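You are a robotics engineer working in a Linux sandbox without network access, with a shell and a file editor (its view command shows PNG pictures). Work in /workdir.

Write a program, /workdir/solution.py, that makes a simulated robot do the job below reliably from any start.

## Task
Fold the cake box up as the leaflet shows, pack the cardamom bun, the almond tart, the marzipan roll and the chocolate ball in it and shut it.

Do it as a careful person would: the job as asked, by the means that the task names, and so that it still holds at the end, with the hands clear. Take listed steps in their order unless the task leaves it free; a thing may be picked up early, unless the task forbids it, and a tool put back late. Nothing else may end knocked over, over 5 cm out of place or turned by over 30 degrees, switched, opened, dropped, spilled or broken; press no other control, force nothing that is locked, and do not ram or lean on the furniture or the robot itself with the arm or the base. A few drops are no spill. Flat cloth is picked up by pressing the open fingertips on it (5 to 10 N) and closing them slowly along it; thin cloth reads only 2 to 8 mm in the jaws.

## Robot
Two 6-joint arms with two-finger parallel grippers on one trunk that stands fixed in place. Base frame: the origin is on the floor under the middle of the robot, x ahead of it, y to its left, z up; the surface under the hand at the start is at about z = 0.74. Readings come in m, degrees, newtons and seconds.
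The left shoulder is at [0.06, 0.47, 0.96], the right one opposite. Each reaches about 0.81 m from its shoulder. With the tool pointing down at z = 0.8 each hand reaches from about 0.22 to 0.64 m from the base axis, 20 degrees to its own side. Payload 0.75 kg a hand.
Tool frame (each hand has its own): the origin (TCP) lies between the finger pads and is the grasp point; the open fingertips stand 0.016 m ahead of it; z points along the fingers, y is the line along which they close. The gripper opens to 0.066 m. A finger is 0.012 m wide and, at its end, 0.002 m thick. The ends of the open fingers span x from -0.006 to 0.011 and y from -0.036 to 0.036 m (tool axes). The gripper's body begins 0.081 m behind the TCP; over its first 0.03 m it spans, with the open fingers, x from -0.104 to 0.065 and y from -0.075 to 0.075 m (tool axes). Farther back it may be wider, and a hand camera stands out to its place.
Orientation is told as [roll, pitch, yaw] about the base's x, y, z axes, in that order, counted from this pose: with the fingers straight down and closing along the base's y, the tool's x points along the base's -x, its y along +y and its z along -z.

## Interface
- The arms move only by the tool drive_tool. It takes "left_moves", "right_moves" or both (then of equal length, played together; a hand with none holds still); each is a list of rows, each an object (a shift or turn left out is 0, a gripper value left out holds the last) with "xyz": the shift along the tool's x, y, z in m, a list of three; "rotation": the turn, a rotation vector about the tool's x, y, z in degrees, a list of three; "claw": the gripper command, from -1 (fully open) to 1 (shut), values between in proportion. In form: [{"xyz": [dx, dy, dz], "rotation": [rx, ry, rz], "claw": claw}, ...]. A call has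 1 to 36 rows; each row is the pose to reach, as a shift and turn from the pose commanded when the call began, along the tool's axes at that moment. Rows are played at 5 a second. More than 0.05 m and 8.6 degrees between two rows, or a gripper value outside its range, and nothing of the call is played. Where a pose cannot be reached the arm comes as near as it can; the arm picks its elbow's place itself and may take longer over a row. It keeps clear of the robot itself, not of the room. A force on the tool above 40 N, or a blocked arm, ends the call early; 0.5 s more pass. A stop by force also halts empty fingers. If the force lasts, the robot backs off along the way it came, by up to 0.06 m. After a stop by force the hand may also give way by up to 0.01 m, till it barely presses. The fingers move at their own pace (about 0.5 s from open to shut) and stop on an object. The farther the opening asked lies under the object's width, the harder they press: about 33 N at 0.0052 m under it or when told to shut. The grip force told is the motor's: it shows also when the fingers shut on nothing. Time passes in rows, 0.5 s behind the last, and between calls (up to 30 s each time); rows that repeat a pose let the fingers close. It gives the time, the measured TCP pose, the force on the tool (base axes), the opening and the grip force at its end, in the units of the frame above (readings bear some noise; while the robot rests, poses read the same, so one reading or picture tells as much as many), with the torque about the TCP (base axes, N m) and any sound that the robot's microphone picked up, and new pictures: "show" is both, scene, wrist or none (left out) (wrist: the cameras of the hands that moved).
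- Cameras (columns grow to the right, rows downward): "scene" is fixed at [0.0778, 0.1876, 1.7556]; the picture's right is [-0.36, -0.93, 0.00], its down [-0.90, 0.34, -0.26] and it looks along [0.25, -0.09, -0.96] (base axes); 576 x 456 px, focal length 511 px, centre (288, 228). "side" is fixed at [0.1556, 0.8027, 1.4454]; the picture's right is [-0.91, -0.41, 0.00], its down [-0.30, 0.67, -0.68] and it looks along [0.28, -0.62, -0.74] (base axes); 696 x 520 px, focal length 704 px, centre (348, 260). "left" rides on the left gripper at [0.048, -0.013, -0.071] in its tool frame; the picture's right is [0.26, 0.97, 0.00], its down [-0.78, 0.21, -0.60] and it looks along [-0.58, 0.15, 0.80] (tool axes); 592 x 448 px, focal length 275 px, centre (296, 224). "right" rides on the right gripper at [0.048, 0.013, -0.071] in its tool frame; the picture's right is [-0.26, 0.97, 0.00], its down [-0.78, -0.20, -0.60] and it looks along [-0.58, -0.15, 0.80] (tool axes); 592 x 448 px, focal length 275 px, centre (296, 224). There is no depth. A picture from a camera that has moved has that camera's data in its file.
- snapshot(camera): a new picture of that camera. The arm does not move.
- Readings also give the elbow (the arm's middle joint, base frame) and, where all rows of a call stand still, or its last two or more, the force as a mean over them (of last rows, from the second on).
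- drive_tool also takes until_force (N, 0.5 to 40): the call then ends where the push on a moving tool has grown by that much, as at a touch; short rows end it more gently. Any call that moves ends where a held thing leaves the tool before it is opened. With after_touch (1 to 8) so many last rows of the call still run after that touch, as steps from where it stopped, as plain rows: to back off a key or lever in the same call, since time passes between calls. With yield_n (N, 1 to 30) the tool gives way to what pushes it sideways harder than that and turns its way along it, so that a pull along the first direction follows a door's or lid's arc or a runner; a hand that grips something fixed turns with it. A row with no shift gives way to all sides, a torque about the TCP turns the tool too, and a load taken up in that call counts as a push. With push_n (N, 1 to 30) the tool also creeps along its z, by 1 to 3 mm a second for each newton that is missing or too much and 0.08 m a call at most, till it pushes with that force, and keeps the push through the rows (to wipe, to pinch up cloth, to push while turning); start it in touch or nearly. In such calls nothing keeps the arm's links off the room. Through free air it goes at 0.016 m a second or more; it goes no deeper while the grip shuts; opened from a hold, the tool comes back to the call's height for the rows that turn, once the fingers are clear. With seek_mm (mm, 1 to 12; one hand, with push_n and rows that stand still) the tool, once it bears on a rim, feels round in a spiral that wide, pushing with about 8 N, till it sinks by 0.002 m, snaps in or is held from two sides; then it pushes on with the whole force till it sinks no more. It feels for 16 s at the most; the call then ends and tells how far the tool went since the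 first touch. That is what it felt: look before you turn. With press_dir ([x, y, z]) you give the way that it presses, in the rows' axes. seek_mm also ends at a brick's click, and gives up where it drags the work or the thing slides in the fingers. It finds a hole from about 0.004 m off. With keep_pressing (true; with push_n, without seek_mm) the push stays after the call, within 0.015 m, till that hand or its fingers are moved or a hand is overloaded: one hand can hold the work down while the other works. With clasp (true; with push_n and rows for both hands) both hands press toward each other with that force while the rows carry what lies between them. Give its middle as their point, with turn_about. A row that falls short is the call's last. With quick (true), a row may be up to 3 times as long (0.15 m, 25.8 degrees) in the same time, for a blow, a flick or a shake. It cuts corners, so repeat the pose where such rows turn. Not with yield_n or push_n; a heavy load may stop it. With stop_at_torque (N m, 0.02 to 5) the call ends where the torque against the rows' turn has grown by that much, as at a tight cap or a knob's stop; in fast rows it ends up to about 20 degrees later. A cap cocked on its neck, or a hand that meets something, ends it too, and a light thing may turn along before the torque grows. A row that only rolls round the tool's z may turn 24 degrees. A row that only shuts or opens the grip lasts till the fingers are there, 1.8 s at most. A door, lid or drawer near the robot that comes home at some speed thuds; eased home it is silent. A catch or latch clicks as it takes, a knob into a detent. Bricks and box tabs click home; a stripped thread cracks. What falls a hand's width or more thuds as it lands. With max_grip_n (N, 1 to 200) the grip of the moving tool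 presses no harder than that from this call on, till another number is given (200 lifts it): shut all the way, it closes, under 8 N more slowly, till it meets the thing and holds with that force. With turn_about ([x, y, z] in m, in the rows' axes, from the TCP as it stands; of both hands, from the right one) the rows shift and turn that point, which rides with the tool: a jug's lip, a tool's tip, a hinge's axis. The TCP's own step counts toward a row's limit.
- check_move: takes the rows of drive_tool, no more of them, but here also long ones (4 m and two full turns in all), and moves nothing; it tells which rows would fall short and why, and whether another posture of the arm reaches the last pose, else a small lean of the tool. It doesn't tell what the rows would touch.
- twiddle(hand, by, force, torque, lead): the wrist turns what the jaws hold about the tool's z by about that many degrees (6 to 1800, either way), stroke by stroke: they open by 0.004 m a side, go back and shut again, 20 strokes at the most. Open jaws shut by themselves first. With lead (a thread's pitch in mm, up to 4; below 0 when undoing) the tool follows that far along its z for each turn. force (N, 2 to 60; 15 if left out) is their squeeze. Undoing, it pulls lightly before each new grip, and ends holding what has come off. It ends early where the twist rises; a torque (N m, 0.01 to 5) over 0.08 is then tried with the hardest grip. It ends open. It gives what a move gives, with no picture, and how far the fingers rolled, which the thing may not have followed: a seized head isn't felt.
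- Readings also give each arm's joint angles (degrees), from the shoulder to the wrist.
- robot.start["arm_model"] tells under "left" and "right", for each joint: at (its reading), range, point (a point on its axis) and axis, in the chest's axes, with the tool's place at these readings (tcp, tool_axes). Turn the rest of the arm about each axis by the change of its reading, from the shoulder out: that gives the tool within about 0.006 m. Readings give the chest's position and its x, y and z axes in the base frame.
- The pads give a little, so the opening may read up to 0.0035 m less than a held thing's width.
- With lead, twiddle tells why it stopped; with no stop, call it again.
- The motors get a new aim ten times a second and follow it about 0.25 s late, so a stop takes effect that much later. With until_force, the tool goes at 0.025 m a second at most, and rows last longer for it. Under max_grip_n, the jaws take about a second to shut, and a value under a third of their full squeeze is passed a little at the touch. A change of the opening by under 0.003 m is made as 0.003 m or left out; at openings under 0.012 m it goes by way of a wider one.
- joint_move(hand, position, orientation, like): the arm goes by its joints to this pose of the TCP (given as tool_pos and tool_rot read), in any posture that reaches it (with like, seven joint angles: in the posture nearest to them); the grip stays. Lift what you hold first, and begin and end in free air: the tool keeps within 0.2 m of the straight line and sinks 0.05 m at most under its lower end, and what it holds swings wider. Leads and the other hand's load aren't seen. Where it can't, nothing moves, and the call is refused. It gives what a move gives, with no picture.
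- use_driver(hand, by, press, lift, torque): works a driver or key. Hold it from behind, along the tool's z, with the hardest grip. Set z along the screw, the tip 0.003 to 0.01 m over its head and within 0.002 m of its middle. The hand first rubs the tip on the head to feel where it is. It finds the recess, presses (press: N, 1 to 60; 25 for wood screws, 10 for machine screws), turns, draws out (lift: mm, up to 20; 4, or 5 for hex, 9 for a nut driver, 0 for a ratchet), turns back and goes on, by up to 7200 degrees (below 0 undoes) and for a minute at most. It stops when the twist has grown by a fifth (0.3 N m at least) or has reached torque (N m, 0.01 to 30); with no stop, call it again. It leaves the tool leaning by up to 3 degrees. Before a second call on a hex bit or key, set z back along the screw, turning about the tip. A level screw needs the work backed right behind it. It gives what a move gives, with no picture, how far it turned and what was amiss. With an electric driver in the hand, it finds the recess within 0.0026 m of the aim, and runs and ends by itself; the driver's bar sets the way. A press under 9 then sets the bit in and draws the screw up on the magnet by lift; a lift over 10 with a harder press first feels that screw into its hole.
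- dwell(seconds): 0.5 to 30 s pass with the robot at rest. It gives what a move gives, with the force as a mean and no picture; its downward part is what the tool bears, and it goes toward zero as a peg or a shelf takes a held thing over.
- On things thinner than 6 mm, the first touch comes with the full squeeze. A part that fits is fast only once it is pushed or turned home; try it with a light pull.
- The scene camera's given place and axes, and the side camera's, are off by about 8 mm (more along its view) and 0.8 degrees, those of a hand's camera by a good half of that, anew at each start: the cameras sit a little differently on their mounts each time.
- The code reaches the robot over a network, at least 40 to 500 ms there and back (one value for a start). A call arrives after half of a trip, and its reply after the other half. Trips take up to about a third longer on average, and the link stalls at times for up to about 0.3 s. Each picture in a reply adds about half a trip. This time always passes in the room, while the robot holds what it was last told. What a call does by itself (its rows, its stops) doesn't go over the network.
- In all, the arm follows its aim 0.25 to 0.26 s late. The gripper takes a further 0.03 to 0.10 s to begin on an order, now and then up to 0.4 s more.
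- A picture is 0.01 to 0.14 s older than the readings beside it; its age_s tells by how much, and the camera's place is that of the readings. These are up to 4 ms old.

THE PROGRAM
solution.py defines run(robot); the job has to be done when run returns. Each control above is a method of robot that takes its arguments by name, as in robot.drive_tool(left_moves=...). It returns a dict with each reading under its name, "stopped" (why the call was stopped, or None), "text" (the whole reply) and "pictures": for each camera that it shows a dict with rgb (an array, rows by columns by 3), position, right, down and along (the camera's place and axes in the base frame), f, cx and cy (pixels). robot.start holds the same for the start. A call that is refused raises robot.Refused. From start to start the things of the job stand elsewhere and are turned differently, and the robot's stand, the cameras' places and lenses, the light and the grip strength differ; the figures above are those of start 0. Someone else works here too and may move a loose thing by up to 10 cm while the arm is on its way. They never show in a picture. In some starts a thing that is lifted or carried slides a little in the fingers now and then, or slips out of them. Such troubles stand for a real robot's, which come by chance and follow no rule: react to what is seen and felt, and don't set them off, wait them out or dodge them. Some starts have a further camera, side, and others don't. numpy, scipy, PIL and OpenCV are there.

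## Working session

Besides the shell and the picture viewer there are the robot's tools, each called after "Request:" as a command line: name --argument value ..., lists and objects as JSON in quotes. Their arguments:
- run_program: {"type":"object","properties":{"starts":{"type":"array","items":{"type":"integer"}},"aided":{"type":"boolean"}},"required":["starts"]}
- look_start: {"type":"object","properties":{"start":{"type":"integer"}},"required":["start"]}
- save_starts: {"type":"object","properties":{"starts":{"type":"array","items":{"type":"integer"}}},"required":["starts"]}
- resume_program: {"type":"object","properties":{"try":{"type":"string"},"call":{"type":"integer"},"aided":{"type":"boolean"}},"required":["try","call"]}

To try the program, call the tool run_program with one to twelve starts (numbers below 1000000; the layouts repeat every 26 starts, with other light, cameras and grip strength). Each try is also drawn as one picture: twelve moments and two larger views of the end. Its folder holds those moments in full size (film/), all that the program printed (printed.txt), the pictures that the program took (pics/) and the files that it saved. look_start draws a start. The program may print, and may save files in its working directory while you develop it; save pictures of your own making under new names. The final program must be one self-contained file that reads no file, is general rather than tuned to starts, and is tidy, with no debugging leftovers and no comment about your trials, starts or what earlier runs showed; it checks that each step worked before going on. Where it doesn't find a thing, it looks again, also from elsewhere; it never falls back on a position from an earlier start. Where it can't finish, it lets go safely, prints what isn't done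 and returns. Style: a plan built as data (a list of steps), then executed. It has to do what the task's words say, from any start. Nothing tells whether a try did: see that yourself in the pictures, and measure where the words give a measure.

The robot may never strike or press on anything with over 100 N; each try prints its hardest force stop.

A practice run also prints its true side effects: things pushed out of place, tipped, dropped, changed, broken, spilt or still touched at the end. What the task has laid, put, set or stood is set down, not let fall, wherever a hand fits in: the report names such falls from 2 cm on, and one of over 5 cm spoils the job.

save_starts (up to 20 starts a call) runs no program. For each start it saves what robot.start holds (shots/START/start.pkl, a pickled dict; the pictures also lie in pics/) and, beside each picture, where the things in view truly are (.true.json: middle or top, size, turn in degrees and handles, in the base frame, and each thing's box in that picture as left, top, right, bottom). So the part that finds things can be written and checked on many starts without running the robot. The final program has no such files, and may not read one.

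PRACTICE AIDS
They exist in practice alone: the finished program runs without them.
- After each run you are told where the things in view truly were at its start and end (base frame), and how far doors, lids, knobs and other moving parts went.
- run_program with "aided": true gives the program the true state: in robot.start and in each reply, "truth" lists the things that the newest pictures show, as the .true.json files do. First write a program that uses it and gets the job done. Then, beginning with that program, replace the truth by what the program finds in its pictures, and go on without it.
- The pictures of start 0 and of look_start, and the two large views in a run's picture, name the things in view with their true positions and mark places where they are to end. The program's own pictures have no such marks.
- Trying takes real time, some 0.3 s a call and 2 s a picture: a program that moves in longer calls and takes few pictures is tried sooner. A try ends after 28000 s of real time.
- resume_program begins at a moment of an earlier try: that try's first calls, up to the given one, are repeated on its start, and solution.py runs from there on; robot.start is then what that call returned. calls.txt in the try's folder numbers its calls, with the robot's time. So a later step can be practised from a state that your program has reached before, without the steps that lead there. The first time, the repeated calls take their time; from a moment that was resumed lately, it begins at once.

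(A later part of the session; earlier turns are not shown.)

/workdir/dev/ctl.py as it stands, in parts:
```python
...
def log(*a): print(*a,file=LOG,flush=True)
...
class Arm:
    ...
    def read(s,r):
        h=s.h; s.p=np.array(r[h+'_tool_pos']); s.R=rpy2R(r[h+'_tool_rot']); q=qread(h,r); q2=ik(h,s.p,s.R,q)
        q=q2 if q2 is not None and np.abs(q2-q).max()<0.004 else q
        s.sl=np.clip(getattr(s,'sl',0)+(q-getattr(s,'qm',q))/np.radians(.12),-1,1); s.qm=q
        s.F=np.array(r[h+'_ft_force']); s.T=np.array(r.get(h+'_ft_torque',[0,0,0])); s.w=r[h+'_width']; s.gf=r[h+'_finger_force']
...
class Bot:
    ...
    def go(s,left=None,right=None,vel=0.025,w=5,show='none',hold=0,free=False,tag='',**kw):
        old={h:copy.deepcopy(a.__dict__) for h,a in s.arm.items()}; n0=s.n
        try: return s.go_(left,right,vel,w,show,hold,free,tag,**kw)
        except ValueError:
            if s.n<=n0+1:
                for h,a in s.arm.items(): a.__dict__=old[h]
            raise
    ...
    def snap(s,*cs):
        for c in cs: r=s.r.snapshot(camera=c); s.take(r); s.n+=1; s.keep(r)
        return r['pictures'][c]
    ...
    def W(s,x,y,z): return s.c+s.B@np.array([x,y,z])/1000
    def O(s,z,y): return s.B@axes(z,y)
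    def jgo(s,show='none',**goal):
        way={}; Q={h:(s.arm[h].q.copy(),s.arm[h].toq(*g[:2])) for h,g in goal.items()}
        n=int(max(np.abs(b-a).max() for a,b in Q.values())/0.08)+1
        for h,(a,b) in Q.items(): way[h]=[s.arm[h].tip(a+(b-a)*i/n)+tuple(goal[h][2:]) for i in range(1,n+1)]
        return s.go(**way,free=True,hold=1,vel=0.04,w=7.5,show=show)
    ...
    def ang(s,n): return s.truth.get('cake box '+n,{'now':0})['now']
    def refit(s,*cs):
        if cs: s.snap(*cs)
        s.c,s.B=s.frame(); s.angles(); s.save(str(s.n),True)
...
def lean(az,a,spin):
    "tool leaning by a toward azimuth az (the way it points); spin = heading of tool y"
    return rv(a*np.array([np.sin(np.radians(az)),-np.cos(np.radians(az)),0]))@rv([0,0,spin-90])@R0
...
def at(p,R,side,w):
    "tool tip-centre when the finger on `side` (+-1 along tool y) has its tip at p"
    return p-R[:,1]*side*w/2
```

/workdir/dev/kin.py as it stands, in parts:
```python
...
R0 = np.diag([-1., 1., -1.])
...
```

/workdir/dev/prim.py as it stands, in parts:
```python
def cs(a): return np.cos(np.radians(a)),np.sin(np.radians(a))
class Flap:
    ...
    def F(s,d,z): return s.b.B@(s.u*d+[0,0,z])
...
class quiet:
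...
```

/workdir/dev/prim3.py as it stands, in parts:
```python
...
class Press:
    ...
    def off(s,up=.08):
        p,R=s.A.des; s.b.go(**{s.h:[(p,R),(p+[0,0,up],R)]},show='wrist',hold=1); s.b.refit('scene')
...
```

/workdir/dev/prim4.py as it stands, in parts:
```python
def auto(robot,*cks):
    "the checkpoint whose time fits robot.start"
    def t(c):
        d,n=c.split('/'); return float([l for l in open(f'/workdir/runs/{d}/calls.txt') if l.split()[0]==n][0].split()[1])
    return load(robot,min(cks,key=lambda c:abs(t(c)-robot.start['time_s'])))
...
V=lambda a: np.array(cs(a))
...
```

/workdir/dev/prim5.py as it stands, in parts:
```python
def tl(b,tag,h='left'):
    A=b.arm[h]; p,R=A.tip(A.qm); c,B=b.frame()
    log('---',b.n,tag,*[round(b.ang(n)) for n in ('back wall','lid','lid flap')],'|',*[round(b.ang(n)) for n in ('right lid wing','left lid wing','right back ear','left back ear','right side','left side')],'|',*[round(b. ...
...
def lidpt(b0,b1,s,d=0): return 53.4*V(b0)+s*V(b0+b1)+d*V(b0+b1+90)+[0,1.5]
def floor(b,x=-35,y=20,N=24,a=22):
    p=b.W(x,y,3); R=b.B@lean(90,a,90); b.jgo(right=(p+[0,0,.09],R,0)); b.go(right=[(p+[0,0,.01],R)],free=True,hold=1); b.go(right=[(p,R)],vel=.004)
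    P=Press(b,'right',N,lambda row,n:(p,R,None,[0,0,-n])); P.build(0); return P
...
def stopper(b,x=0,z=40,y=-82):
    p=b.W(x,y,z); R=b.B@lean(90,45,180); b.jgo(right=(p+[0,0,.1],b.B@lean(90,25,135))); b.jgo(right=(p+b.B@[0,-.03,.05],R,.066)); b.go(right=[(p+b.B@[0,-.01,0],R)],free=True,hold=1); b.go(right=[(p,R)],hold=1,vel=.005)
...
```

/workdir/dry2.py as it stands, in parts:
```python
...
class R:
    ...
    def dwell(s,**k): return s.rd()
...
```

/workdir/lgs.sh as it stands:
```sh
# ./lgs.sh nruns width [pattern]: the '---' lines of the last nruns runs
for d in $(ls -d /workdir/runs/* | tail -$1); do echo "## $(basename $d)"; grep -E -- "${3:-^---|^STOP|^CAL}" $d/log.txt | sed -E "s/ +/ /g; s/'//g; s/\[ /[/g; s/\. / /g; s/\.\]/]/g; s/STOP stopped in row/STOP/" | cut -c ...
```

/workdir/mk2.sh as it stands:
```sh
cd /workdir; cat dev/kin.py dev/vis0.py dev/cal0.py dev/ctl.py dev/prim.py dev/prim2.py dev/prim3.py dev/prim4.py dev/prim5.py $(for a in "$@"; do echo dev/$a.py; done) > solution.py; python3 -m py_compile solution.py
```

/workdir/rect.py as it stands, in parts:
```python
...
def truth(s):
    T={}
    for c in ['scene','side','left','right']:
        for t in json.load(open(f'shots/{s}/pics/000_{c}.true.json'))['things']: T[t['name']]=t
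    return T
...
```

```bash
cd /workdir; ls start0/pics shots/0 shots/0/pics; ls runs/067_start45 | head -30; ls runs/067_start45/pics | tail -30; cat shots/0/pics/000_scene.true.json | head -c 5000
```

```text
shots/0:
pics
start.pkl

shots/0/pics:
000_left.json
000_left.png
000_left.true.json
000_right.json
000_right.png
000_right.true.json
000_scene.json
000_scene.png
000_scene.true.json
000_side.json
000_side.png
000_side.true.json

start0/pics:
000_left.json
000_left.png
000_right.json
000_right.png
000_scene.json
000_scene.png
000_side.json
000_side.png
1369.ck
1411.ck
1414.ck
1423.ck
1430.ck
1433.ck
1436.ck
1439.ck
1442.ck
1445.ck
1448.ck
1451.ck
1454.ck
calls.txt
film
film.png
log.txt
pics
printed.txt
solution.py
1501_scene.json
1501_scene.png
1503_left.json
1503_left.png
1504_scene.json
1504_scene.png
1506_left.json
1506_left.png
1507_scene.json
1507_scene.png
1509_left.json
1509_left.png
1510_scene.json
1510_scene.png
1512_left.json
1512_left.png
1513_scene.json
1513_scene.png
1515_left.json
1515_left.png
1516_scene.json
1516_scene.png
1518_left.json
1518_left.png
1519_scene.json
1519_scene.png
1522_left.json
1522_left.png
1523_scene.json
1523_scene.png
{"time_s": 0.0, "things": [{"name": "cake box", "centre": [0.313, 0.167, 0.741], "size": [0.183, 0.153, 0.003], "yaw": -15.0, "tilt": 0, "foot_top_z": [0.74, 0.743], "box": [222, 209, 304, 306]}, {"name": "cardamom bun", "centre": [0.471, -0.09, 0.757], "size": [0.054, 0.054, 0.026], "yaw": -157.0, "tilt": 0, "foot_top_z": [0.744, 0.77], "box": [335, 133, 361, 157]}, {"name": "cake box inside", "top": [0.313, 0.169, 0.743], "size": [0.156, 0.116], "yaw": -15.0}, {"name": "almond tart", "centre": [0.43, -0.207, 0.757], "size": [0.063, 0.045, 0.026], "yaw": -73.0, "tilt": 0, "foot_top_z": [0.744, 0.769], "box":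 [394, 129, 421, 153]}, {"name": "marzipan roll", "centre": [0.51, -0.175, 0.756], "size": [0.068, 0.026, 0.023], "yaw": -62.0, "tilt": 2, "foot_top_z": [0.744, 0.768], "box": [363, 107, 383, 131]}, {"name": "chocolate ball", "centre": [0.393, -0.12, 0.759], "size": [0.035, 0.035, 0.03], "yaw": -157.0, "tilt": 0, "foot_top_z": [0.744, 0.773], "box": [367, 162, 384, 179]}, {"name": "cake tray", "centre": [0.452, -0.149, 0.745], "size": [0.17, 0.19, 0.01], "yaw": -157.0, "tilt": 0, "foot_top_z": [0.74, 0.75], "box": [321, 94, 432, 197]}, {"name": "cake box right front ear", "centre": [0.4, 0.037, 0.741], "handles": [[0.39, 0.017, 0.741]], "moves": "turns", "axis": [-0.97, 0.26, 0.0], "pivot": [0.408, 0.066, 0.741], "now": -0.0, "shut_open": [90.0, 0.0], "box": [291, 186, 320, 208]}, {"name": "cake box front wall", "centre": [0.286, 0.068, 0.741], "moves": "turns", "axis": [-0.97, 0.26, 0.0], "pivot": [0.293, 0.093, 0.741], "now": -0.0, "shut_open": [90.0, 0.0], "box": [294, 206, 331, 298]}, {"name": "cake box inner wall", "centre": [0.27, 0.01, 0.741], "handles": [[0.265, -0.007, 0.741]], "moves": "turns", "axis": [-0.97, 0.26, 0.0], "pivot": [0.277, 0.036, 0.741], "now": -0.0, "shut_open": [90.0, 0.0], "box": [322, 207, 359, 293]}, {"name": "cake box right side", "centre": [0.427, 0.136, 0.741], "moves": "turns", "axis": [-0.26, -0.97, 0.0], "pivot": [0.401, 0.143, 0.741], "now": -0.0, "shut_open": [90.0, 0.0], "box": [258, 188, 292, 213]}, {"name": "cake box back wall", "centre": [0.34, 0.267, 0.741], "moves": "turns", "axis": [0.97, -0.26, 0.0], "pivot": [0.333, 0.241, 0.741], "now": -0.0, "shut_open": [90.0, 0.0], "box": [198, 243, 226, 308]}, {"name": "cake box wall top", "centre": [0.278, 0.039, 0.741], "moves": "turns", "axis": [-0.97, 0.26, 0.0], "pivot": [0.279, 0.042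, 0.741], "now": -0.0, "shut_open": [90.0, 0.0], "box": [319, 208, 333, 293]}, {"name": "cake box left side", "centre": [0.199, 0.198, 0.741], "moves": "turns", "axis": [0.26, 0.97, 0.0], "pivot": [0.224, 0.191, 0.741], "now": -0.0, "shut_open": [90.0, 0.0], "box": [228, 297, 303, 333]}, {"name": "cake box left front ear", "centre": [0.172, 0.099, 0.741], "handles": [[0.176, 0.075, 0.741]], "moves": "turns", "axis": [-0.97, 0.26, 0.0], "pivot": [0.179, 0.128, 0.741], "now": -0.0, "shut_open": [90.0, 0.0], "box": [302, 296, 331, 307]}, {"name": "cake box right back ear", "centre": [0.453, 0.235, 0.741], "handles": [[0.455, 0.258, 0.741]], "moves": "turns", "axis": [0.97, -0.26, 0.0], "pivot": [0.446, 0.207, 0.741], "now": 0.0, "shut_open": [90.0, 0.0]}]}
```

```bash
cd /workdir; cat dev/mont.py dev/crop.py; ls v; python3 dev/mont.py 1500 3 runs/067_start45/pics/1522_left.png runs/067_start45/pics/1523_scene.png runs/067_start45/pics/1512_left.png start0/pics/000_side.png start0/pics/000_scene.png runs/067_start45/film/*11*; ls runs/067_start45/film
```

```text
import sys,os
from PIL import Image, ImageDraw
def mont(files,out='v/a.png',cols=None,W=592):
    cols=cols or (3 if len(files)>4 else 2 if len(files)>1 else 1)
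    H=int(W*0.77); rows=(len(files)+cols-1)//cols
    M=Image.new('RGB',(W*cols,H*rows))
    for i,f in enumerate(files):
        im=Image.open(f).convert('RGB'); k=min(W/im.width,H/im.height); im=im.resize((int(im.width*k),int(im.height*k)),Image.LANCZOS)
        ImageDraw.Draw(im).text((3,3),os.path.basename(f),fill=(255,0,0)); M.paste(im,((i%cols)*W,(i//cols)*H))
    M.save(out)
if __name__=='__main__':
    a=sys.argv[1:]; W=592; cols=None
    if a[0].isdigit(): W=int(a.pop(0))
    if a[0].isdigit(): cols=int(a.pop(0))
    mont(a,W=W,cols=cols)
import sys,os
from PIL import Image, ImageDraw
x0,y0,x1,y1,k,cols=map(int,sys.argv[1:7]); F=sys.argv[7:]; W,H=(x1-x0)*k,(y1-y0)*k
M=Image.new('RGB',(W*cols,H*((len(F)+cols-1)//cols)))
for i,f in enumerate(F):
    im=Image.open(f).convert('RGB').crop((x0,y0,x1,y1)).resize((W,H),Image.BICUBIC); ImageDraw.Draw(im).text((3,3),os.path.basename(f),fill=(255,0,0)); M.paste(im,((i%cols)*W,(i//cols)*H))
M.save('/workdir/v/a.png')
a.png
b.png
fits.pkl
fits2.pkl
m0.png
m1.png
00_1231s.png
01_1245s.png
02_1268s.png
03_1276s.png
04_1281s.png
05_1290s.png
06_1310s.png
07_1320s.png
08_1324s.png
09_1328s.png
10_1334s.png
11_1348s.png
```

View /workdir/v/a.png

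```text
read_image /workdir/v/a.png failed: ret.returncode=1, ret.stderr=b'convert: the picture is 4500x2310 pixels; each side may be at most 4096\n'
```

```bash
cd /workdir; python3 dev/mont.py 600 3 runs/067_start45/pics/1522_left.png runs/067_start45/pics/1523_scene.png runs/067_start45/pics/1512_left.png start0/pics/000_side.png start0/pics/000_scene.png runs/067_start45/film/11*
```

```text
(no output)
```

View /workdir/v/a.png

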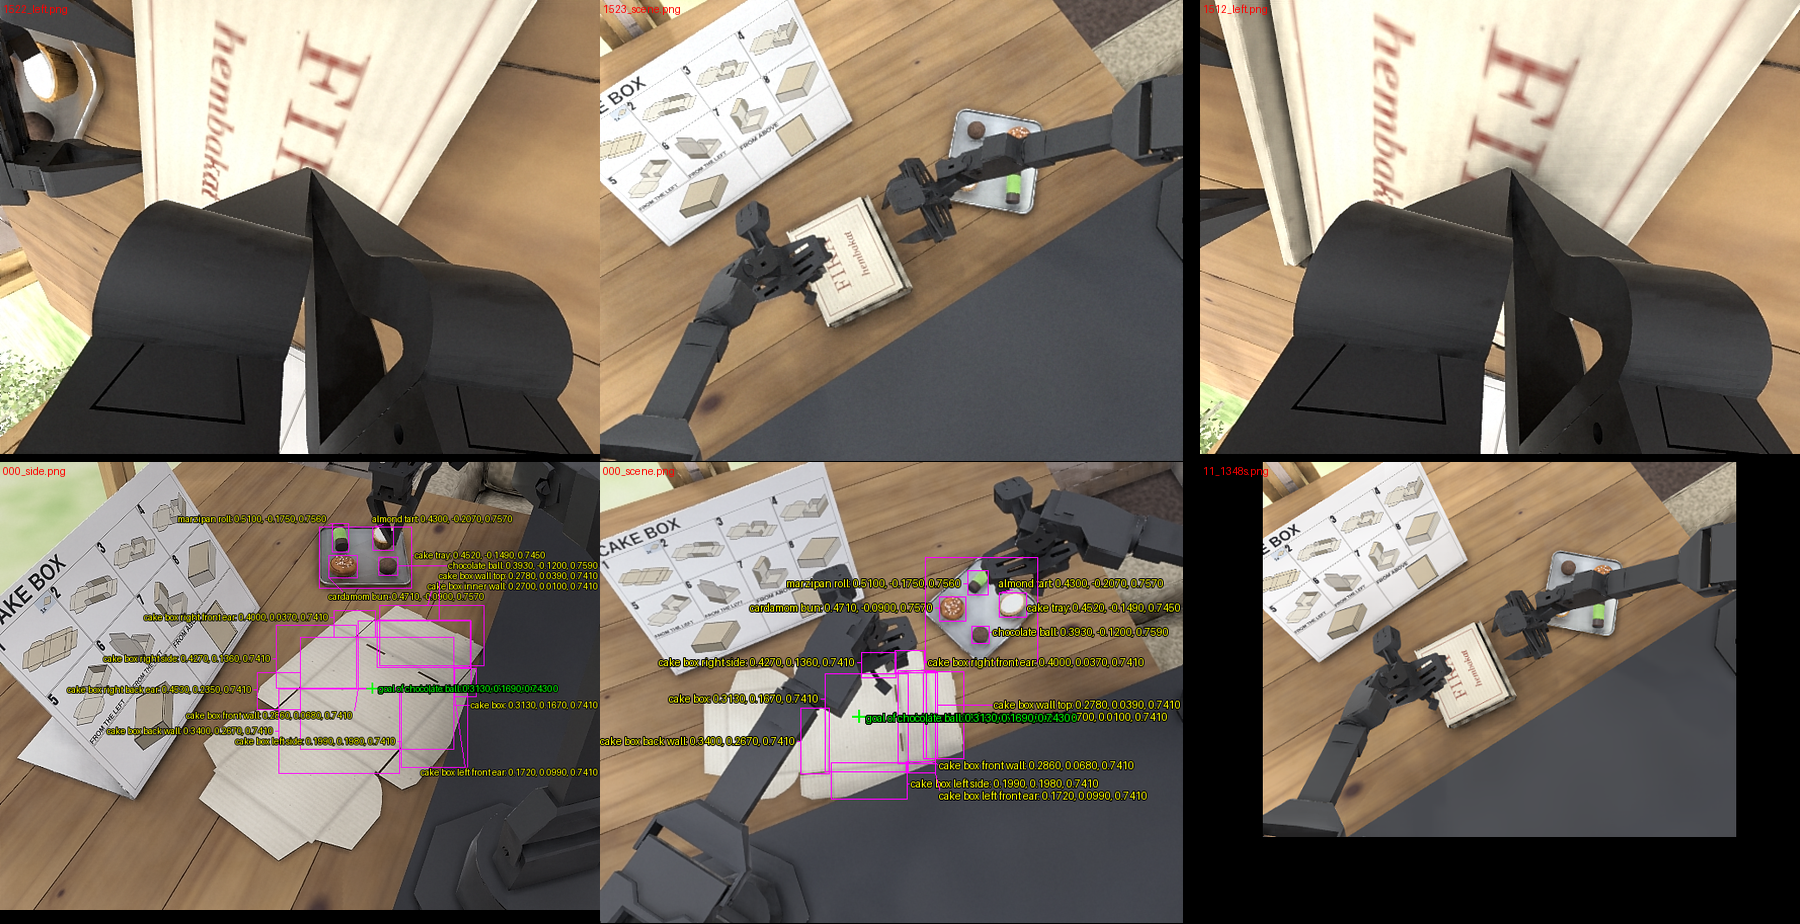

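```bash
cd /workdir; tail -8 runs/067_start45/calls.txt | cut -c1-150; cat dry2.py | head -60
cat > dev/e47.py <<'E'
def run(robot):
    b=auto(robot,'067_start45/1454')
    with quiet():
      try:
        p,R=b.arm['left'].des; b.go(left=[(p,R),(p+[0,0,.06],R)],hold=1,show='wrist'); b.refit('scene'); tl(b,'up')
        for t in (5,25): b.dwell(t); b.snap('scene','right'); tl(b,f'dwell{t}')
        p,R=b.arm['right'].des; b.go(right=[(p+b.B@[0,-.06,.03],R)],show='wrist'); b.refit('scene'); tl(b,'rightoff')
        b.jgo(right=(b.W(-20,-150,40),b.B@lean(90,40,180)),show='wrist')
        R=b.B@lean(-90,25,90); b.jgo(left=(b.W(0,-45,110),R,0)); b.go(left=[(b.W(0,-45,85),R)],free=True,hold=1)
        for n in (2,6,12,22,30):
            b.go(left=[(b.W(0,-45,56),R,None,[0,0,-n])],vel=.008,hold=3); b.snap('scene','right'); tl(b,f'front{n}')
        b.dwell(20); b.go(left=[(b.W(0,-45,56),R),(b.W(0,-45,120),R)],vel=.008,hold=1); b.snap('scene','right'); tl(b,'off')
        for t in (5,25): b.dwell(t); b.snap('scene','right'); tl(b,f'dwell{t}')
        b.jgo(left=(np.array([0.33,0.35,0.95]),R0)); b.refit('scene','side'); tl(b,'end')
      except ValueError as e: log('---',b.n,str(e)[:300])
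E
./mk2.sh e47
```

```text
1451 1332.2 s snapshot
1452 1332.3 s check_move
1453 1333.7 s drive_tool
1454 1333.9 s snapshot
1455 1344.5 s dwell
1456 1344.6 s check_move
1457 1347.2 s drive_tool
1458 1347.4 s snapshot
import sys,os,re,numpy as np
os.chdir('/tmp'); sys.path.insert(0,'/workdir'); import solution as S
class R:
    def __init__(s,t): s.start={'time_s':t}; s.b=None
    def rd(s):
        r=dict(text='',stopped=None,time_s=0)
        for h,a in s.b.arm.items():
            p,Rm=S.fk(h,a.q); q=np.degrees(a.q*S.SG[h]); r.update({h+'_tool_pos':p,h+'_tool_rot':S.Rot.from_matrix(Rm@S.R0.T).as_euler('xyz',degrees=True),h+'_joint angles':np.insert(q,2,0),h+'_ft_force':-a.push,h+'_width':.03,h+'_finger_force':5})
        return r
    def check_move(s,**k): return {'text':''}
    def drive_tool(s,**k):
        if '-v' in sys.argv:
            for h in S.SH:
                if h+'_moves' in k: print(h,np.round(np.degrees(s.b.arm[h].q)))
        return s.rd()
    def snapshot(s,camera): return dict(s.rd(),pictures={camera:{}})
    def dwell(s,**k): return s.rd()
if hasattr(S,'lidup'):
    w1=S.lidup
    def lidup(b,*a,**k): w1(b,*a,**k); b.truth['cake box back wall']['now']=48; b.truth['cake box lid']['now']=13
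    S.lidup=lidup
r=R(float(sys.argv[1])); l=S.load
def load(*a):
    r.b=l(*a); r.b.frame=lambda: (r.b.c,r.b.B); return r.b
if hasattr(S,'wedge'):
    w0=S.wedge
    def wedge(b,*a,**k): w0(b,*a,**k); b.truth['cake box front wall']['now']=48
    S.wedge=wedge
S.load=load; S.run(r); os.system("tail -%s log.txt | cut -c1-150"%(sys.argv[2] if len(sys.argv)>2 else 5))
```

Request:
resume_program --try "067_start45" --call 1454 --aided true

```text
start 45: the program ran to its end; ended at 1442 s after 53 calls; force stops 5, the hardest at 41 N; side effects: none; picture: runs/068_start45/film.png
truly, at the start (base frame, m): cake box middle [0.314, 0.13, 0.741], turned -5.0 degrees; cardamom bun middle [0.374, -0.297, 0.757], turned 47.0 degrees; cake box inside top [0.314, 0.132, 0.743], turned -5.0 degrees; almond tart middle [0.364, -0.173, 0.757], turned 131.0 degrees; marzipan roll middle [0.304, -0.236, 0.756], turned 142.0 degrees; chocolate ball middle [0.433, -0.238, 0.759], turned 47.0 degrees; cake box front wall middle [0.305, 0.027, 0.741], turned to -0.0 degrees (shut 90.0, open 0.0); cake box wall top middle [0.303, -0.002, 0.741], turned to -0.0 degrees (shut 90.0, open 0.0); cake box right front ear middle [0.423, 0.018, 0.741], turned to -0.0 degrees (shut 90.0, open 0.0); cake box inner wall middle [0.3, -0.032, 0.741], turned to -0.0 degrees (shut 90.0, open 0.0); cake box right side middle [0.432, 0.12, 0.741], turned to -0.0 degrees (shut 90.0, open 0.0); cake box left front ear middle [0.188, 0.038, 0.741], turned to -0.0 degrees (shut 90.0, open 0.0); cake box left side middle [0.196, 0.14, 0.741], turned to -0.0 degrees (shut 90.0, open 0.0); cake box back wall middle [0.323, 0.233, 0.741], turned to -0.0 degrees (shut 90.0, open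 0.0); cake tray middle [0.367, -0.236, 0.745], turned 47.0 degrees; cake box right back ear middle [0.44, 0.223, 0.741], turned to 0.0 degrees (shut 90.0, open 0.0)
truly, at the end (base frame, m): cake box middle [0.337, 0.101, 0.742], turned -7.0 degrees; cardamom bun middle [0.374, -0.297, 0.757], turned 47.0 degrees; almond tart middle [0.364, -0.173, 0.757], turned 131.0 degrees; marzipan roll middle [0.304, -0.236, 0.756], turned 142.0 degrees; chocolate ball middle [0.433, -0.238, 0.759], turned 47.0 degrees; cake box front wall middle [0.328, 0.025, 0.768], turned to 89.6 degrees (shut 90.0, open 0.0); cake box wall top middle [0.328, 0.028, 0.795], turned to 80.7 degrees (shut 90.0, open 0.0); cake box inner wall middle [0.329, 0.032, 0.769], turned to 98.4 degrees (shut 90.0, open 0.0); cake box lid flap middle [0.33, 0.041, 0.796], turned to 103.2 degrees (shut 90.0, open 0.0); cake tray middle [0.367, -0.236, 0.745], turned 47.0 degrees; cake box lid middle [0.338, 0.11, 0.806], turned to 83.7 degrees (shut 90.0, open 0.0); cake box right side middle [0.427, 0.09, 0.768], turned to 91.1 degrees (shut 90.0, open 0.0); cake box right lid wing middle [0.424, 0.093, 0.787], turned to 88.9 degrees (shut 90.0, open 0.0); cake box left lid wing middle [0.251, 0.114, 0.787], turned to 88.8 degrees (shut 90.0, open 0.0); cake box left side middle [0.247, 0.112, 0.768], turned to 91.2 degrees (shut 90.0, open 0.0); cake box back wall middle [0.347, 0.179, 0.768], turned to 86.8 degrees (shut 90.0, open 0.0)
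truly, parts that move: cake box front wall turns from 90 (shut) to 0 (open) degrees: -0 at the start, -0 to 90.5 on the way, 89.6 at the end; cake box wall top turns from 90 (shut) to 0 (open) degrees: -0 at the start, -0 to 80.7 on the way, 80.7 at the end; cake box right front ear turns from 90 (shut) to 0 (open) degrees: -0 at the start, -0 to 90.8 on the way, 89.6 at the end; cake box inner wall turns from 90 (shut) to 0 (open) degrees: -0 at the start, -0 to 98.7 on the way, 98.4 at the end; cake box right side turns from 90 (shut) to 0 (open) degrees: -0 at the start, -0 to 91.1 on the way, 91.1 at the end; cake box left front ear turns from 90 (shut) to 0 (open) degrees: -0 at the start, -0 to -0 on the way, -0 at the end; cake box left side turns from 90 (shut) to 0 (open) degrees: -0 at the start, -0 to 91.2 on the way, 91.2 at the end; cake box back wall turns from 90 (shut) to 0 (open) degrees: -0 at the start, -0.2 to 87.9 on the way, 86.8 at the end
```

```bash
cd /workdir; ./lgs.sh 1 200 '^---|^STOP|^TEXT'
```

```text
## 068_start45
--- 1457 up 87 81 103 | 89 89 102 90 91 91 | 90 81 98 [-7 29 114] [-1 0 -8] box [337 97] -6 
--- 1460 dwell5 87 81 103 | 89 89 102 90 91 91 | 90 81 98 [-5 28 116] [2 -2 -6] box [337 97] -6 
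--- 1463 dwell25 87 81 103 | 89 89 102 90 91 91 | 90 81 98 [-4 28 121] [2 -2 -4] box [337 97] -6 
--- 1466 rightoff 87 81 103 | 89 89 102 90 91 91 | 90 81 98 [-4 28 122] [3 -2 -3] box [337 97] -6 
--- 1476 front2 88 95 103 | 89 88 102 90 91 91 | 90 81 98 [-2 -44 52] [4 -2 5] box [337 97] -7 
--- 1480 front6 88 95 103 | 89 88 102 90 91 91 | 90 81 98 [-2 -43 50] [4 -3 9] box [337 98] -7 
--- 1484 front12 88 96 103 | 89 88 102 90 91 91 | 90 81 98 [-2 -42 49] [7 -7 14] box [337 99] -7 
--- 1488 front22 88 96 104 | 89 88 102 90 91 91 | 90 81 98 [-2 -42 49] [3 -10 22] box [337 100] -7 
--- 1492 front30 88 96 104 | 89 88 102 90 91 91 | 90 81 98 [-2 -42 49] [1 -10 32] box [337 102] -7 
--- 1497 off 87 84 103 | 89 89 102 90 91 91 | 90 81 98 [-1 -49 117] [-1 1 -9] box [337 101] -7 
--- 1500 dwell5 87 84 103 | 89 89 102 90 91 91 | 90 81 98 [0 -50 120] [2 -3 -6] box [337 101] -7 
--- 1503 dwell25 87 84 103 | 89 89 102 90 91 91 | 90 81 98 [1 -50 126] [3 -3 -3] box [337 101] -7 
--- 1507 end 87 84 103 | 89 89 102 90 91 91 | 90 81 98 [-42 248 211] [10 -5 0] box [337 101] -7 
```

```bash
cd /workdir
cat > dev/prim6.py <<'E'
def BW(b,x0=0): return Flap(b,'back wall',x0,76.6,90,196,90)
def stage(b,tag,h='left',**kw):
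    r=b.go(show='wrist',**kw); b.snap('scene'); tl(b,tag+f' {b.arm[h].w*1000:.0f}/{b.arm[h].gf:.0f}',h); return r
def hoist(b):
    f=BW(b); phi=b.ang('lid flap')
    def held(b0,b1,phi,w=0,F=0,up=0): return (f.at(*(lidpt(b0,b1,143)+(20+up)*V(b0+b1+phi))),f.O(b0+b1+phi-90),w/1000,f.F(*(F*V(b0+b1+15))))
    b.jgo(left=held(0,0,phi,34,0,70)[:3]); b.go(left=[held(0,0,phi,34)],free=True,hold=1,vel=.015); b.go(left=[held(0,0,phi)],hold=5,max_grip_n=200)
    stage(b,'lift',left=[held(a/6,a,np.interp(a,[0,45],[phi,50]),F=a/12) for a in (9,18,27,36,45)],vel=.015,hold=2)
    stage(b,'pull',left=[held(20,42,48,F=8),held(35,35,45,F=10)],vel=.012,hold=2)
    stage(b,'pull2',left=[held(47,28,42,F=10)],vel=.012,hold=8)
    b.go(left=[held(35,22,48,F=2),held(18,14,55),held(18,14,55,36),held(18,14,55,36),held(18,14,55,36,0,55)],vel=.015,hold=1); b.refit('left','scene'); tl(b,'hoisted')
def backup(b,lam=45):
    f=BW(b); b0,b1=b.ang('back wall'),b.ang('lid'); e=lidpt(b0,b1,143)
    row=lambda p,F=(0,0): (f.at(*p),f.O(-lam),0,f.F(*F))
    wall=lambda a,F=0,Fr=0: row(49*V(a)+4*V(a-90)+[0,1.5],F*V(a+90)-Fr*V(a))
    p,R=b.arm['left'].des; b.go(left=[(p+b.B@[0,.07,0],R,0)]); b.go(left=[row(e+[45,30]),row(e+[14,-24])],free=True,hold=1,vel=.025)
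    stage(b,'l80',left=[row(lidpt(b0,a,125,-4),1.5*V(b0+a+90)) for a in np.linspace(b1,80-b0,7)],vel=.02,hold=1)
    stage(b,'down',left=[row((80,110)),row((76,max(5,wall(b0)[0][2]*1000-742)))],vel=.02,hold=1,free=True)
    stage(b,'under',left=[wall(b0,0,2)],vel=.008,hold=2)
    stage(b,'b45',left=[wall(a,5,3) for a in np.linspace(b0+8,45,3)],vel=.01,hold=2)
    stage(b,'b70',left=[wall(a,6,1) for a in (58,70)],vel=.01,hold=2)
    stage(b,'b91',left=[wall(a,7) for a in (82,93)],vel=.01,hold=12)
    b.go(left=[wall(a,F) for a,F in ((80,3),(60,0),(45,0))]+[row((110,50))],vel=.02,hold=1); b.refit('left','scene'); tl(b,'backed')
def close(b,H=11):
    f=BW(b); b0=b.ang('back wall'); L=b.arm['left']; Rr=b.arm['right']
    def wall(a,F=0,lam=58,w=0,Fz=0,out=0): return (f.at(*(44*V(a)+(3+out)*V(a-90)+[0,1.5])),f.O(-lam),w/1000,f.F(-F,Fz+F*.4*cs(a)[0]),f.sg*w/2000)
    ps,Rs=Rr.des; stop=lambda F:[(ps,Rs,None,b.B@[0,F,0])]
    b.go(left=[wall(b0,out=25)],free=True,hold=1,vel=.02); stage(b,'touch',left=[wall(b0)],vel=.008,hold=1)
    stage(b,'b65',left=[wall((b0+65)/2,3),wall(65,5)],right=stop(2)+stop(4),vel=.01,hold=2); tl(b,'   r','right')
    stage(b,'b91',left=[wall(78,7),wall(91,9)],right=stop(6)+stop(8),vel=.01,hold=2); tl(b,'   r','right')
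    stage(b,'open',left=[wall(91,H,58,w) for w in (0,20,40,55,66)],right=stop(H-1),vel=.01,hold=2); tl(b,'   r','right')
    for lam in (46,37,30): stage(b,f'lam{lam}',left=[wall(91,H,lam,66,-2)],w=2,hold=2)
    stage(b,'relax',left=[wall(91,F,30,66,-2) for F in (8,5,2)],right=stop(7)+stop(4)+stop(0),hold=2); b.refit('scene')
def tuck(b):
    f=BW(b); Rr=b.arm['right']; L=b.arm['left']; Rs=Rr.des[1]
    b0,b1,phi=[b.ang(n) for n in ('back wall','lid','lid flap')]; e=lidpt(b0,b1,143); al=b0+b1+phi
    row=lambda p,F=(0,0): (f.at(*p),Rs,None,f.F(*F))
    on=lambda a,d=0,F=0: row(e+25*V(a)+(5+d)*V(a-90),F*V(a+90))
    b.go(right=[row((-190,45)),on(al,18)],free=True,hold=1,vel=.015)
    stage(b,'flap','right',right=[on(al),on((al+268)/2,0,2),on(268,0,3)],vel=.008,hold=2)
    v=(e+25*V(268)+5*V(178))[0]; pl,Rl=L.des; o=f.sg*.033
    left=lambda lam,F=0:[(pl+Rl[:,1]*o,f.O(-lam),None,f.F(-2,-F),o)]
    stage(b,'down','right',right=[row((v-1,64),(3,-2))],left=left(20,2),vel=.006,w=3,hold=2)
    stage(b,'off','right',right=[row((v-22,70)),row((v-22,110))],vel=.012,hold=1)
    stage(b,'lam9',left=left(9,4),w=3,hold=2)
    stage(b,'top','right',right=[row((-120,110)),row((-120,75))],vel=.015,hold=1,free=True)
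    stage(b,'press','right',right=[row((-120,58),(0,-10))],vel=.006,hold=5)
    p,R=L.des; b.go(left=[(p+b.B@[0,.008,.004],R),(p+b.B@[0,.02,.08],R)],hold=1,vel=.015); b.dwell(5)
    stage(b,'gone','right',right=[row((-120,58)),row((-130,130))],vel=.008,hold=1); b.dwell(10); b.snap('scene'); tl(b,'end')
E
cat > dev/e48.py <<'E'
def run(robot):
    b=auto(robot,'065_start45/1354')
    with quiet():
      try:
        b.jgo(left=(np.array([0.33,0.35,0.95]),R0)); P=floor(b); b.refit('scene'); hoist(b); backup(b); P.off(.1)
        stopper(b); b.refit('scene'); close(b); tuck(b)
      except ValueError as e: log('---',b.n,str(e)[:300])
E
sed -i 's#dev/prim5.py#dev/prim5.py dev/prim6.py#' mk2.sh; ./mk2.sh e48
python3 - <<'E'
import re
s=open('/workdir/dry2.py').read()
s=s.replace("r=R(float","""def after(fn,**ang):
    w=getattr(S,fn)
    def g(b,*a,**k):
        o=w(b,*a,**k)
        for n,v in ang.items(): b.truth['cake box '+n.replace('_',' ')]['now']=v
        return o
    setattr(S,fn,g)
after('hoist',back_wall=17,lid=14,lid_flap=56); after('backup',back_wall=44,lid=32); after('close',back_wall=86,lid=70)
r=R(float""")
open('/workdir/dry2.py','w').write(s)
E
python3 dry2.py 1231 3 -v | uniq | awk 'NR%1==0' | paste - - - | head -40
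```

```text
TEXT ['']	--- 1479 gone 30/5 86 70 56 | 89 88 80 83 89 90 | 90 80 99 [ -0. -53. 130.] [0. 0. 0.] box [335. 112.] -5 	--- 1481 end 86 70 56 | 89 88 80 83 89 90 | 90 80 99 [  0.  66. 131.] [0. 0. 0.] box [335. 112.] -5 
left [-24.  -8. 117.   0.  71. -24.]	right [66. 55. 45.  8. 59. 72.]	right [66. 61. 48.  9. 50. 70.]
right [66. 63. 48. 10. 49. 70.]	left [-24.   9. 123.  11.  51. -27.]	left [-23.  19. 127.  14.  38. -30.]
left [-34.   7. 115.  13.  65. -35.]	left [-46.  14.  99.  19.  84. -46.]	left [-49.  16.  93.  20.  89. -47.]
left [-18.  -2. 119.  -3.  62. -12.]	left [ -5.  -3. 121.  -3.  63.   1.]	left [ 10.  22. 127. -52.  59.  54.]
left [-10.   8. 128. -57.  56.  33.]	left [-10.  32. 128. -75.  47.  62.]	left [-16.  31. 128. -79.  45.  60.]
left [-17.  27. 128. -77.  45.  55.]	left [-20.  25. 127. -77.  45.  50.]	left [-24.  25. 126. -78.  43.  48.]
left [ -4.  24. 130. -65.  51.  55.]	right [66. 54. 44.  8. 60. 72.]	right [58. 32. 80. 16. 47. 13.]
right [ 52.  28. 107.  77.  23. -97.]	right [  53.   37.  102.   89.   21. -108.]	right [  54.   38.  100.   86.   21. -105.]
left [ -9.  39. 127. -85.  58.  72.]	left [-13.  35. 127. -86.  58.  69.]	left [-15.  33. 127. -87.  57.  67.]
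right [  54.   38.  100.   86.   21. -105.]	left [-18.  33. 127. -89.  56.  65.]	right [  54.   38.  100.   86.   21. -105.]
left [-21.  28. 127. -89.  55.  59.]	right [  54.   38.  100.   86.   21. -105.]	left [-27.  23. 125. -77.  43.  43.]
left [-31.  21. 122. -64.  37.  26.]	left [-35.  21. 119. -50.  35.  11.]	right [  54.   38.  100.   86.   21. -105.]
right [ 54.  28. 100.  62.  24. -79.]	right [ 56.  35.  94.  64.  22. -80.]	left [-40.  22. 114. -29.  36. -13.]
right [ 56.  38.  94.  72.  21. -88.]	right [ 54.  30.  99.  64.  23. -80.]	left [-45.  25. 108. -10.  42. -33.]
right [ 56.  38.  91.  64.  21. -79.]	right [ 56.  40.  91.  69.  20. -85.]	left [-42.  14. 107.  -8.  54. -33.]
right [ 56.  31.  92.  53.  25. -67.]		
```

Request:
resume_program --try "065_start45" --call 1354 --aided true

```text
start 45: the program ran to its end; ended at 1367 s after 133 calls; force stops 12, the hardest at 57 N; side effects: cake box lid is still touched; picture: runs/069_start45/film.png
truly, at the start (base frame, m): cake box middle [0.314, 0.13, 0.741], turned -5.0 degrees; cardamom bun middle [0.374, -0.297, 0.757], turned 47.0 degrees; cake box inside top [0.314, 0.132, 0.743], turned -5.0 degrees; almond tart middle [0.364, -0.173, 0.757], turned 131.0 degrees; marzipan roll middle [0.304, -0.236, 0.756], turned 142.0 degrees; chocolate ball middle [0.433, -0.238, 0.759], turned 47.0 degrees; cake box front wall middle [0.305, 0.027, 0.741], turned to -0.0 degrees (shut 90.0, open 0.0); cake box wall top middle [0.303, -0.002, 0.741], turned to -0.0 degrees (shut 90.0, open 0.0); cake box right front ear middle [0.423, 0.018, 0.741], turned to -0.0 degrees (shut 90.0, open 0.0); cake box inner wall middle [0.3, -0.032, 0.741], turned to -0.0 degrees (shut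 90.0, open 0.0); cake box right side middle [0.432, 0.12, 0.741], turned to -0.0 degrees (shut 90.0, open 0.0); cake box left front ear middle [0.188, 0.038, 0.741], turned to -0.0 degrees (shut 90.0, open 0.0); cake box left side middle [0.196, 0.14, 0.741], turned to -0.0 degrees (shut 90.0, open 0.0); cake box back wall middle [0.323, 0.233, 0.741], turned to -0.0 degrees (shut 90.0, open 0.0); cake tray middle [0.367, -0.236, 0.745], turned 47.0 degrees; cake box right back ear middle [0.44, 0.223, 0.741], turned to 0.0 degrees (shut 90.0, open 0.0)
truly, at the end (base frame, m): cake box middle [0.312, -0.016, 0.741], turned -15.0 degrees; cardamom bun middle [0.374, -0.297, 0.757], turned 47.0 degrees; cake box inside top [0.312, -0.014, 0.743], turned -15.0 degrees; almond tart middle [0.364, -0.174, 0.757], turned 131.0 degrees; marzipan roll middle [0.304, -0.236, 0.756], turned 142.0 degrees; chocolate ball middle [0.433, -0.239, 0.759], turned 47.0 degrees; cake box lid flap middle [0.354, 0.139, 0.897], turned to 87.9 degrees (shut 90.0, open 0.0); cake box lid middle [0.352, 0.133, 0.822], turned to 53.4 degrees (shut 90.0, open 0.0); cake box right lid wing middle [0.432, 0.093, 0.832], turned to 88.9 degrees (shut 90.0, open 0.0); cake box wall top middle [0.292, -0.087, 0.795], turned to 80.6 degrees (shut 90.0, open 0.0); cake box inner wall middle [0.293, -0.083, 0.77], turned to 98.6 degrees (shut 90.0, open 0.0); cake box front wall middle [0.291, -0.09, 0.768], turned to 89.5 degrees (shut 90.0, open 0.0); cake box right side middle [0.4, -0.04, 0.768], turned to 88.7 degrees (shut 90.0, open 0.0); cake box right back ear middle [0.393, 0.043, 0.769], turned to 79.9 degrees (shut 90.0, open 0.0); cake box left side middle [0.223, 0.009, 0.768],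 turned to 88.6 degrees (shut 90.0, open 0.0); cake box left back ear middle [0.271, 0.078, 0.769], turned to 76.0 degrees (shut 90.0, open 0.0)
truly, parts that move: cake box front wall turns from 90 (shut) to 0 (open) degrees: -0 at the start, -0 to 90.5 on the way, 89.5 at the end; cake box wall top turns from 90 (shut) to 0 (open) degrees: -0 at the start, -0 to 80.6 on the way, 80.6 at the end; cake box right front ear turns from 90 (shut) to 0 (open) degrees: -0 at the start, -0 to 89.6 on the way, 89.6 at the end; cake box inner wall turns from 90 (shut) to 0 (open) degrees: -0 at the start, -0 to 98.7 on the way, 98.6 at the end; cake box right side turns from 90 (shut) to 0 (open) degrees: -0 at the start, -0 to 89.3 on the way, 88.7 at the end; cake box left front ear turns from 90 (shut) to 0 (open) degrees: -0 at the start, -0 to -0 on the way, -0 at the end; cake box left side turns from 90 (shut) to 0 (open) degrees: -0 at the start, -0 to 90 on the way, 88.6 at the end; cake box back wall turns from 90 (shut) to 0 (open) degrees: -0 at the start, -0.2 to 60.6 on the way, 14.9 at the end
```

```bash
cd /workdir; ./lgs.sh 1 200 '^---|^STOP|^TEXT'
```

```text
## 069_start45
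STOP 2 (right hand): the force on the tool passed 
--- 1384 lift 2/26 25 20 59 | 89 87 81 83 89 90 | 90 80 99 [1 221 142] [1 2 -11] box [336 107] -5 
--- 1387 pull 2/26 53 9 53 | 89 87 86 87 89 89 | 90 80 99 [1 168 187] [-12 6 -14] box [336 107] -5 
--- 1390 pull2 2/26 61 9 48 | 89 87 87 87 89 89 | 90 80 99 [1 145 197] [-10 6 -15] box [336 107] -5 
--- 1394 hoisted 23 6 75 | 89 87 81 84 89 89 | 90 80 99 [-3 252 168] [0 -2 -9] box [336 107] -5 
--- 1401 l80 0/20 56 14 76 | 89 87 81 87 89 89 | 90 80 99 [-0 147 149] [-1 3 -6] box [336 107] -5 
STOP 8 (left hand): the force on the tool passed i
--- 1404 down 0/0 1 63 98 | 89 87 81 84 89 89 | 90 80 99 [5 162 36] [7 1 -5] box [337 101] -7 
STOP 5 (left hand): the force on the tool passed i
--- 1407 under 0/0 12 36 95 | 89 87 80 83 89 89 | 90 80 99 [4 184 33] [3 -1 -8] box [330 59] -7 
--- 1410 b45 0/0 10 51 95 | 89 87 80 72 89 89 | 90 80 99 [-1 160 47] [-1 4 -6] box [330 45] -6 
--- 1413 b70 0/0 13 63 95 | 89 87 80 72 89 88 | 90 80 99 [-2 143 58] [-0 5 -9] box [330 45] -6 
--- 1416 b91 0/0 13 80 95 | 89 87 80 73 89 88 | 90 80 99 [-4 128 61] [-3 11 -6] box [327 43] -8 
--- 1420 backed 11 39 94 | 89 87 80 72 89 89 | 90 80 99 [-11 250 57] [3 -2 -7] box [326 42] -8 
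STOP 7 (left hand): the force on the tool passed i
STOP 5 (left hand): the force on the tool passed i
--- 1437 touch 0/0 1 54 96 | 89 87 80 70 89 89 | 90 80 99 [-1 166 30] [2 1 1] box [333 51] -13 
STOP 4 (left hand): the force on the tool passed i
--- 1440 b65 0/0 5 60 95 | 89 87 80 70 89 89 | 90 80 99 [-2 146 29] [-4 0 2] box [332 51] -12 
--- 1440 r 5 60 95 | 89 87 80 70 89 89 | 90 80 99 [-1 -78 53] [0 -2 -0] box [332 51] -12 
STOP 8 (left hand): the force on the tool passed i
--- 1443 b91 0/0 12 91 94 | 89 86 80 71 89 89 | 90 81 98 [33 121 57] [5 -1 -1] box [322 57] -11 
--- 1443 r 12 91 94 | 89 86 80 71 89 89 | 90 81 98 [-1 -78 53] [-0 -4 1] box [322 57] -11 
STOP 5 (left hand): the force on the tool passed i
--- 1446 open 0/0 12 91 94 | 89 86 80 72 89 89 | 90 81 98 [30 122 51] [-0 2 -1] box [322 57] -11 
--- 1446 r 12 91 94 | 89 86 80 72 89 89 | 90 81 98 [-2 -78 53] [-2 -4 1] box [322 57] -11 
STOP 5 (left hand): the force on the tool passed i
--- 1449 lam46 66/0 13 91 94 | 89 86 81 72 89 88 | 90 81 99 [42 131 69] [1 1 4] box [326 54] -12 
STOP 6 (left hand): the force on the tool passed i
--- 1452 lam37 66/0 14 91 94 | 89 86 86 72 89 88 | 90 81 99 [43 133 70] [-0 2 2] box [328 52] -12 
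STOP 7 (left hand): the force on the tool passed i
--- 1455 lam30 66/0 15 90 94 | 89 86 90 74 89 88 | 90 81 99 [40 135 70] [5 0 1] box [333 51] -14 
STOP 4 (left hand): the force on the tool passed i
--- 1458 relax 66/0 15 90 94 | 89 86 92 75 89 88 | 90 81 99 [36 136 72] [6 1 2] box [336 49] -15 
--- 1464 flap 66/0 15 56 85 | 89 81 80 76 89 89 | 90 81 99 [-9 142 127] [-4 -20 2] box [313 -2] -20 
--- 1467 down 66/0 6 87 82 | 89 81 80 76 89 89 | 90 81 99 [2 121 55] [1 -0 4] box [322 14] -13 
--- 1470 off 66/0 15 63 82 | 89 81 80 76 89 89 | 90 81 99 [8 130 103] [-1 -2 -7] box [310 -15] -15 
--- 1473 lam9 66/0 1 84 62 | 89 81 80 76 89 89 | 90 81 99 [29 192 52] [-12 12 5] box [311 -17] -15 1
--- 1476 top 66/0 6 80 85 | 89 81 80 76 89 89 | 90 81 99 [7 27 72] [-1 1 4] box [311 -17] -14 
--- 1479 press 66/0 6 80 85 | 89 81 80 76 89 89 | 90 81 99 [6 17 39] [0 -0 2] box [311 -17] -14 
--- 1485 gone 66/0 15 54 88 | 89 81 80 76 89 89 | 90 81 99 [6 15 130] [2 10 -7] box [311 -16] -15 
--- 1487 end 15 53 88 | 89 81 80 76 89 89 | 90 81 99 [32 218 138] [3 -1 -3] box [312 -16] -15 
```

```bash
cd /workdir
python3 - <<'E'
s=open('/workdir/dev/prim6.py').read()
a=s.index("    stage(b,'lift'"); e=s.index("    for lam in (46,37,30)")
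new='''    stage(b,'lift',left=[held(a,8,np.interp(a,[0,50],[phi,48]),F=min(4,a/4)) for a in (6,12,20,30)],vel=.015,hold=2)
    stage(b,'pull',left=[held(a,8,k,F=4) for a,k in ((42,55),(52,48),(62,42))],vel=.015,hold=5)
    b.go(left=[held(45,7,50,F=2),held(24,5,58),held(24,5,58,36),held(24,5,58,36),held(24,5,58,36,0,50)],vel=.015,hold=1); b.refit('left','scene'); tl(b,'hoisted')
def backup(b,lam=50):
    f=BW(b); b0,b1=b.ang('back wall'),b.ang('lid'); e=lidpt(b0,b1,143)
    row=lambda p,F=(0,0): (f.at(*p),f.O(-lam),0,f.F(*F))
    on=lambda a,k,F=0: row(lidpt(a,k,127,-4),F*V(a+k+70))
    p,R=b.arm['left'].des; b.go(left=[(p+b.B@[0,.06,0],R,0)]); b.go(left=[row(e+[45,30]),row(e+[16,-26])],free=True,hold=1,vel=.025)
    stage(b,'b65',left=[on(a,b1+4,1.5) for a in np.linspace(b0-3,65,5)],vel=.02,hold=1)
    stage(b,'b91',left=[on(a,12,2) for a in (75,85,94)],vel=.015,hold=15)
    b.go(left=[on(a,6) for a in (80,65,50,38)]+[row(lidpt(38,6,127,-4)+[40,0])],vel=.025,hold=1); b.refit('left','scene'); tl(b,'backed')
def close(b,H=11):
    f=BW(b); b0,b1=b.ang('back wall'),b.ang('lid'); L=b.arm['left']; Rr=b.arm['right']
    def wall(a,F=0,lam=58,w=0,Fz=0,out=0): return (f.at(*(44*V(a)+(3+out)*V(a-90)+[0,1.5])),f.O(-lam),w/1000,f.F(-F,Fz+F*.4*cs(a)[0]),f.sg*w/2000)
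    def on(a,k,s,F=0,out=0): return (f.at(*lidpt(a,k,s,-3.5-out)),f.O(-68),.066,f.F(*(F*V(a+k+90))),-f.sg*.033)
    ps,Rs=Rr.des; stop=lambda F:[(ps,Rs,None,b.B@[0,F,0])]
    p,R,_,_,o=on(b0,b1,75,0,10); b.go(left=[(p+b.B@[0,.085,.01],R,.066,None,o)],free=True,vel=.025); b.go(left=[(p,R,.066,None,o)],free=True,hold=1,vel=.02)
    stage(b,'b68',left=[on(b0+3,b1,75,1),on(68,b1+4,70,2)],right=stop(1),vel=.01,hold=2); tl(b,'   r','right')
    stage(b,'b91',left=[on(80,b1+7,64,2.5),on(90,b1+10,58,4)],right=stop(2)+stop(3),vel=.01,hold=2); tl(b,'   r','right')
    stage(b,'wall',left=[wall(91,6,66,66)],right=stop(5),vel=.006,hold=2); tl(b,'   r','right')
    stage(b,'clamp',left=[wall(91,H,62,66)],right=stop(H-1),vel=.006,hold=2); tl(b,'   r','right')
'''
open('/workdir/dev/prim6.py','w').write(s[:a]+new+s[e:])
E
sed -i 's/P=floor(b)/P=floor(b,N=19)/' dev/e48.py; sed -i "s/after('hoist',back_wall=17,lid=14,lid_flap=56); after('backup',back_wall=44,lid=32)/after('hoist',back_wall=24,lid=5,lid_flap=66); after('backup',back_wall=44,lid=6)/" dry2.py; ./mk2.sh e48; python3 dry2.py 1231 1 -v | uniq | paste - - - - | head -40
```

```text
--- 1468 end 86 70 66 | 89 88 80 83 89 90 | 90 80 99 [  0.  66. 131.] [0. 0. 0.] box [335. 112.] -5 	left [-24.  -8. 117.   0.  71. -24.]	right [66. 55. 45.  8. 59. 72.]	right [66. 61. 48.  9. 50. 70.]
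right [66. 63. 48. 10. 49. 70.]	left [-24.   9. 123.  11.  51. -27.]	left [-23.  19. 127.  14.  38. -30.]	left [-33.   8. 116.  16.  65. -37.]
left [-47.  13.  95.  17.  86. -45.]	left [-18.  -1. 120.  -3.  61. -11.]	left [ -7.  -3. 121.  -3.  61.  -0.]	left [ 13.  25. 126. -54.  63.  58.]
left [-11.   6. 127. -61.  61.  32.]	left [-27.   8. 121. -66.  51.  22.]	left [ 10.  15. 127. -53.  68.  49.]	right [66. 54. 44.  8. 60. 72.]
right [58. 32. 80. 16. 47. 13.]	right [ 52.  28. 107.  77.  23. -97.]	right [  53.   37.  102.   89.   21. -108.]	right [  54.   38.  100.   86.   21. -105.]
left [ 19.  36. 122. -60.  78.  69.]	left [  5.  37. 127. -74.  72.  72.]	left [ -6.  30. 129. -83.  69.  67.]	right [  54.   38.  100.   86.   21. -105.]
left [-16.  32. 128. -91.  66.  67.]	right [  54.   38.  100.   86.   21. -105.]	left [-18.  32. 127. -93.  63.  66.]	right [  54.   38.  100.   86.   21. -105.]
left [-20.  30. 127. -91.  59.  63.]	right [  54.   38.  100.   86.   21. -105.]	left [-27.  23. 125. -77.  43.  43.]	left [-31.  21. 122. -64.  37.  26.]
left [-35.  21. 119. -50.  35.  11.]	right [  54.   38.  100.   86.   21. -105.]	right [ 54.  29. 100.  64.  23. -81.]	right [ 56.  35.  94.  64.  22. -80.]
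left [-40.  22. 114. -29.  36. -13.]	right [ 56.  38.  94.  72.  21. -88.]	right [ 54.  30.  99.  64.  23. -80.]	left [-45.  25. 108. -10.  42. -33.]
right [ 56.  38.  91.  64.  21. -79.]	right [ 56.  40.  91.  69.  20. -85.]	left [-42.  14. 107.  -8.  54. -33.]	right [ 56.  31.  92.  53.  25. -67.]
```

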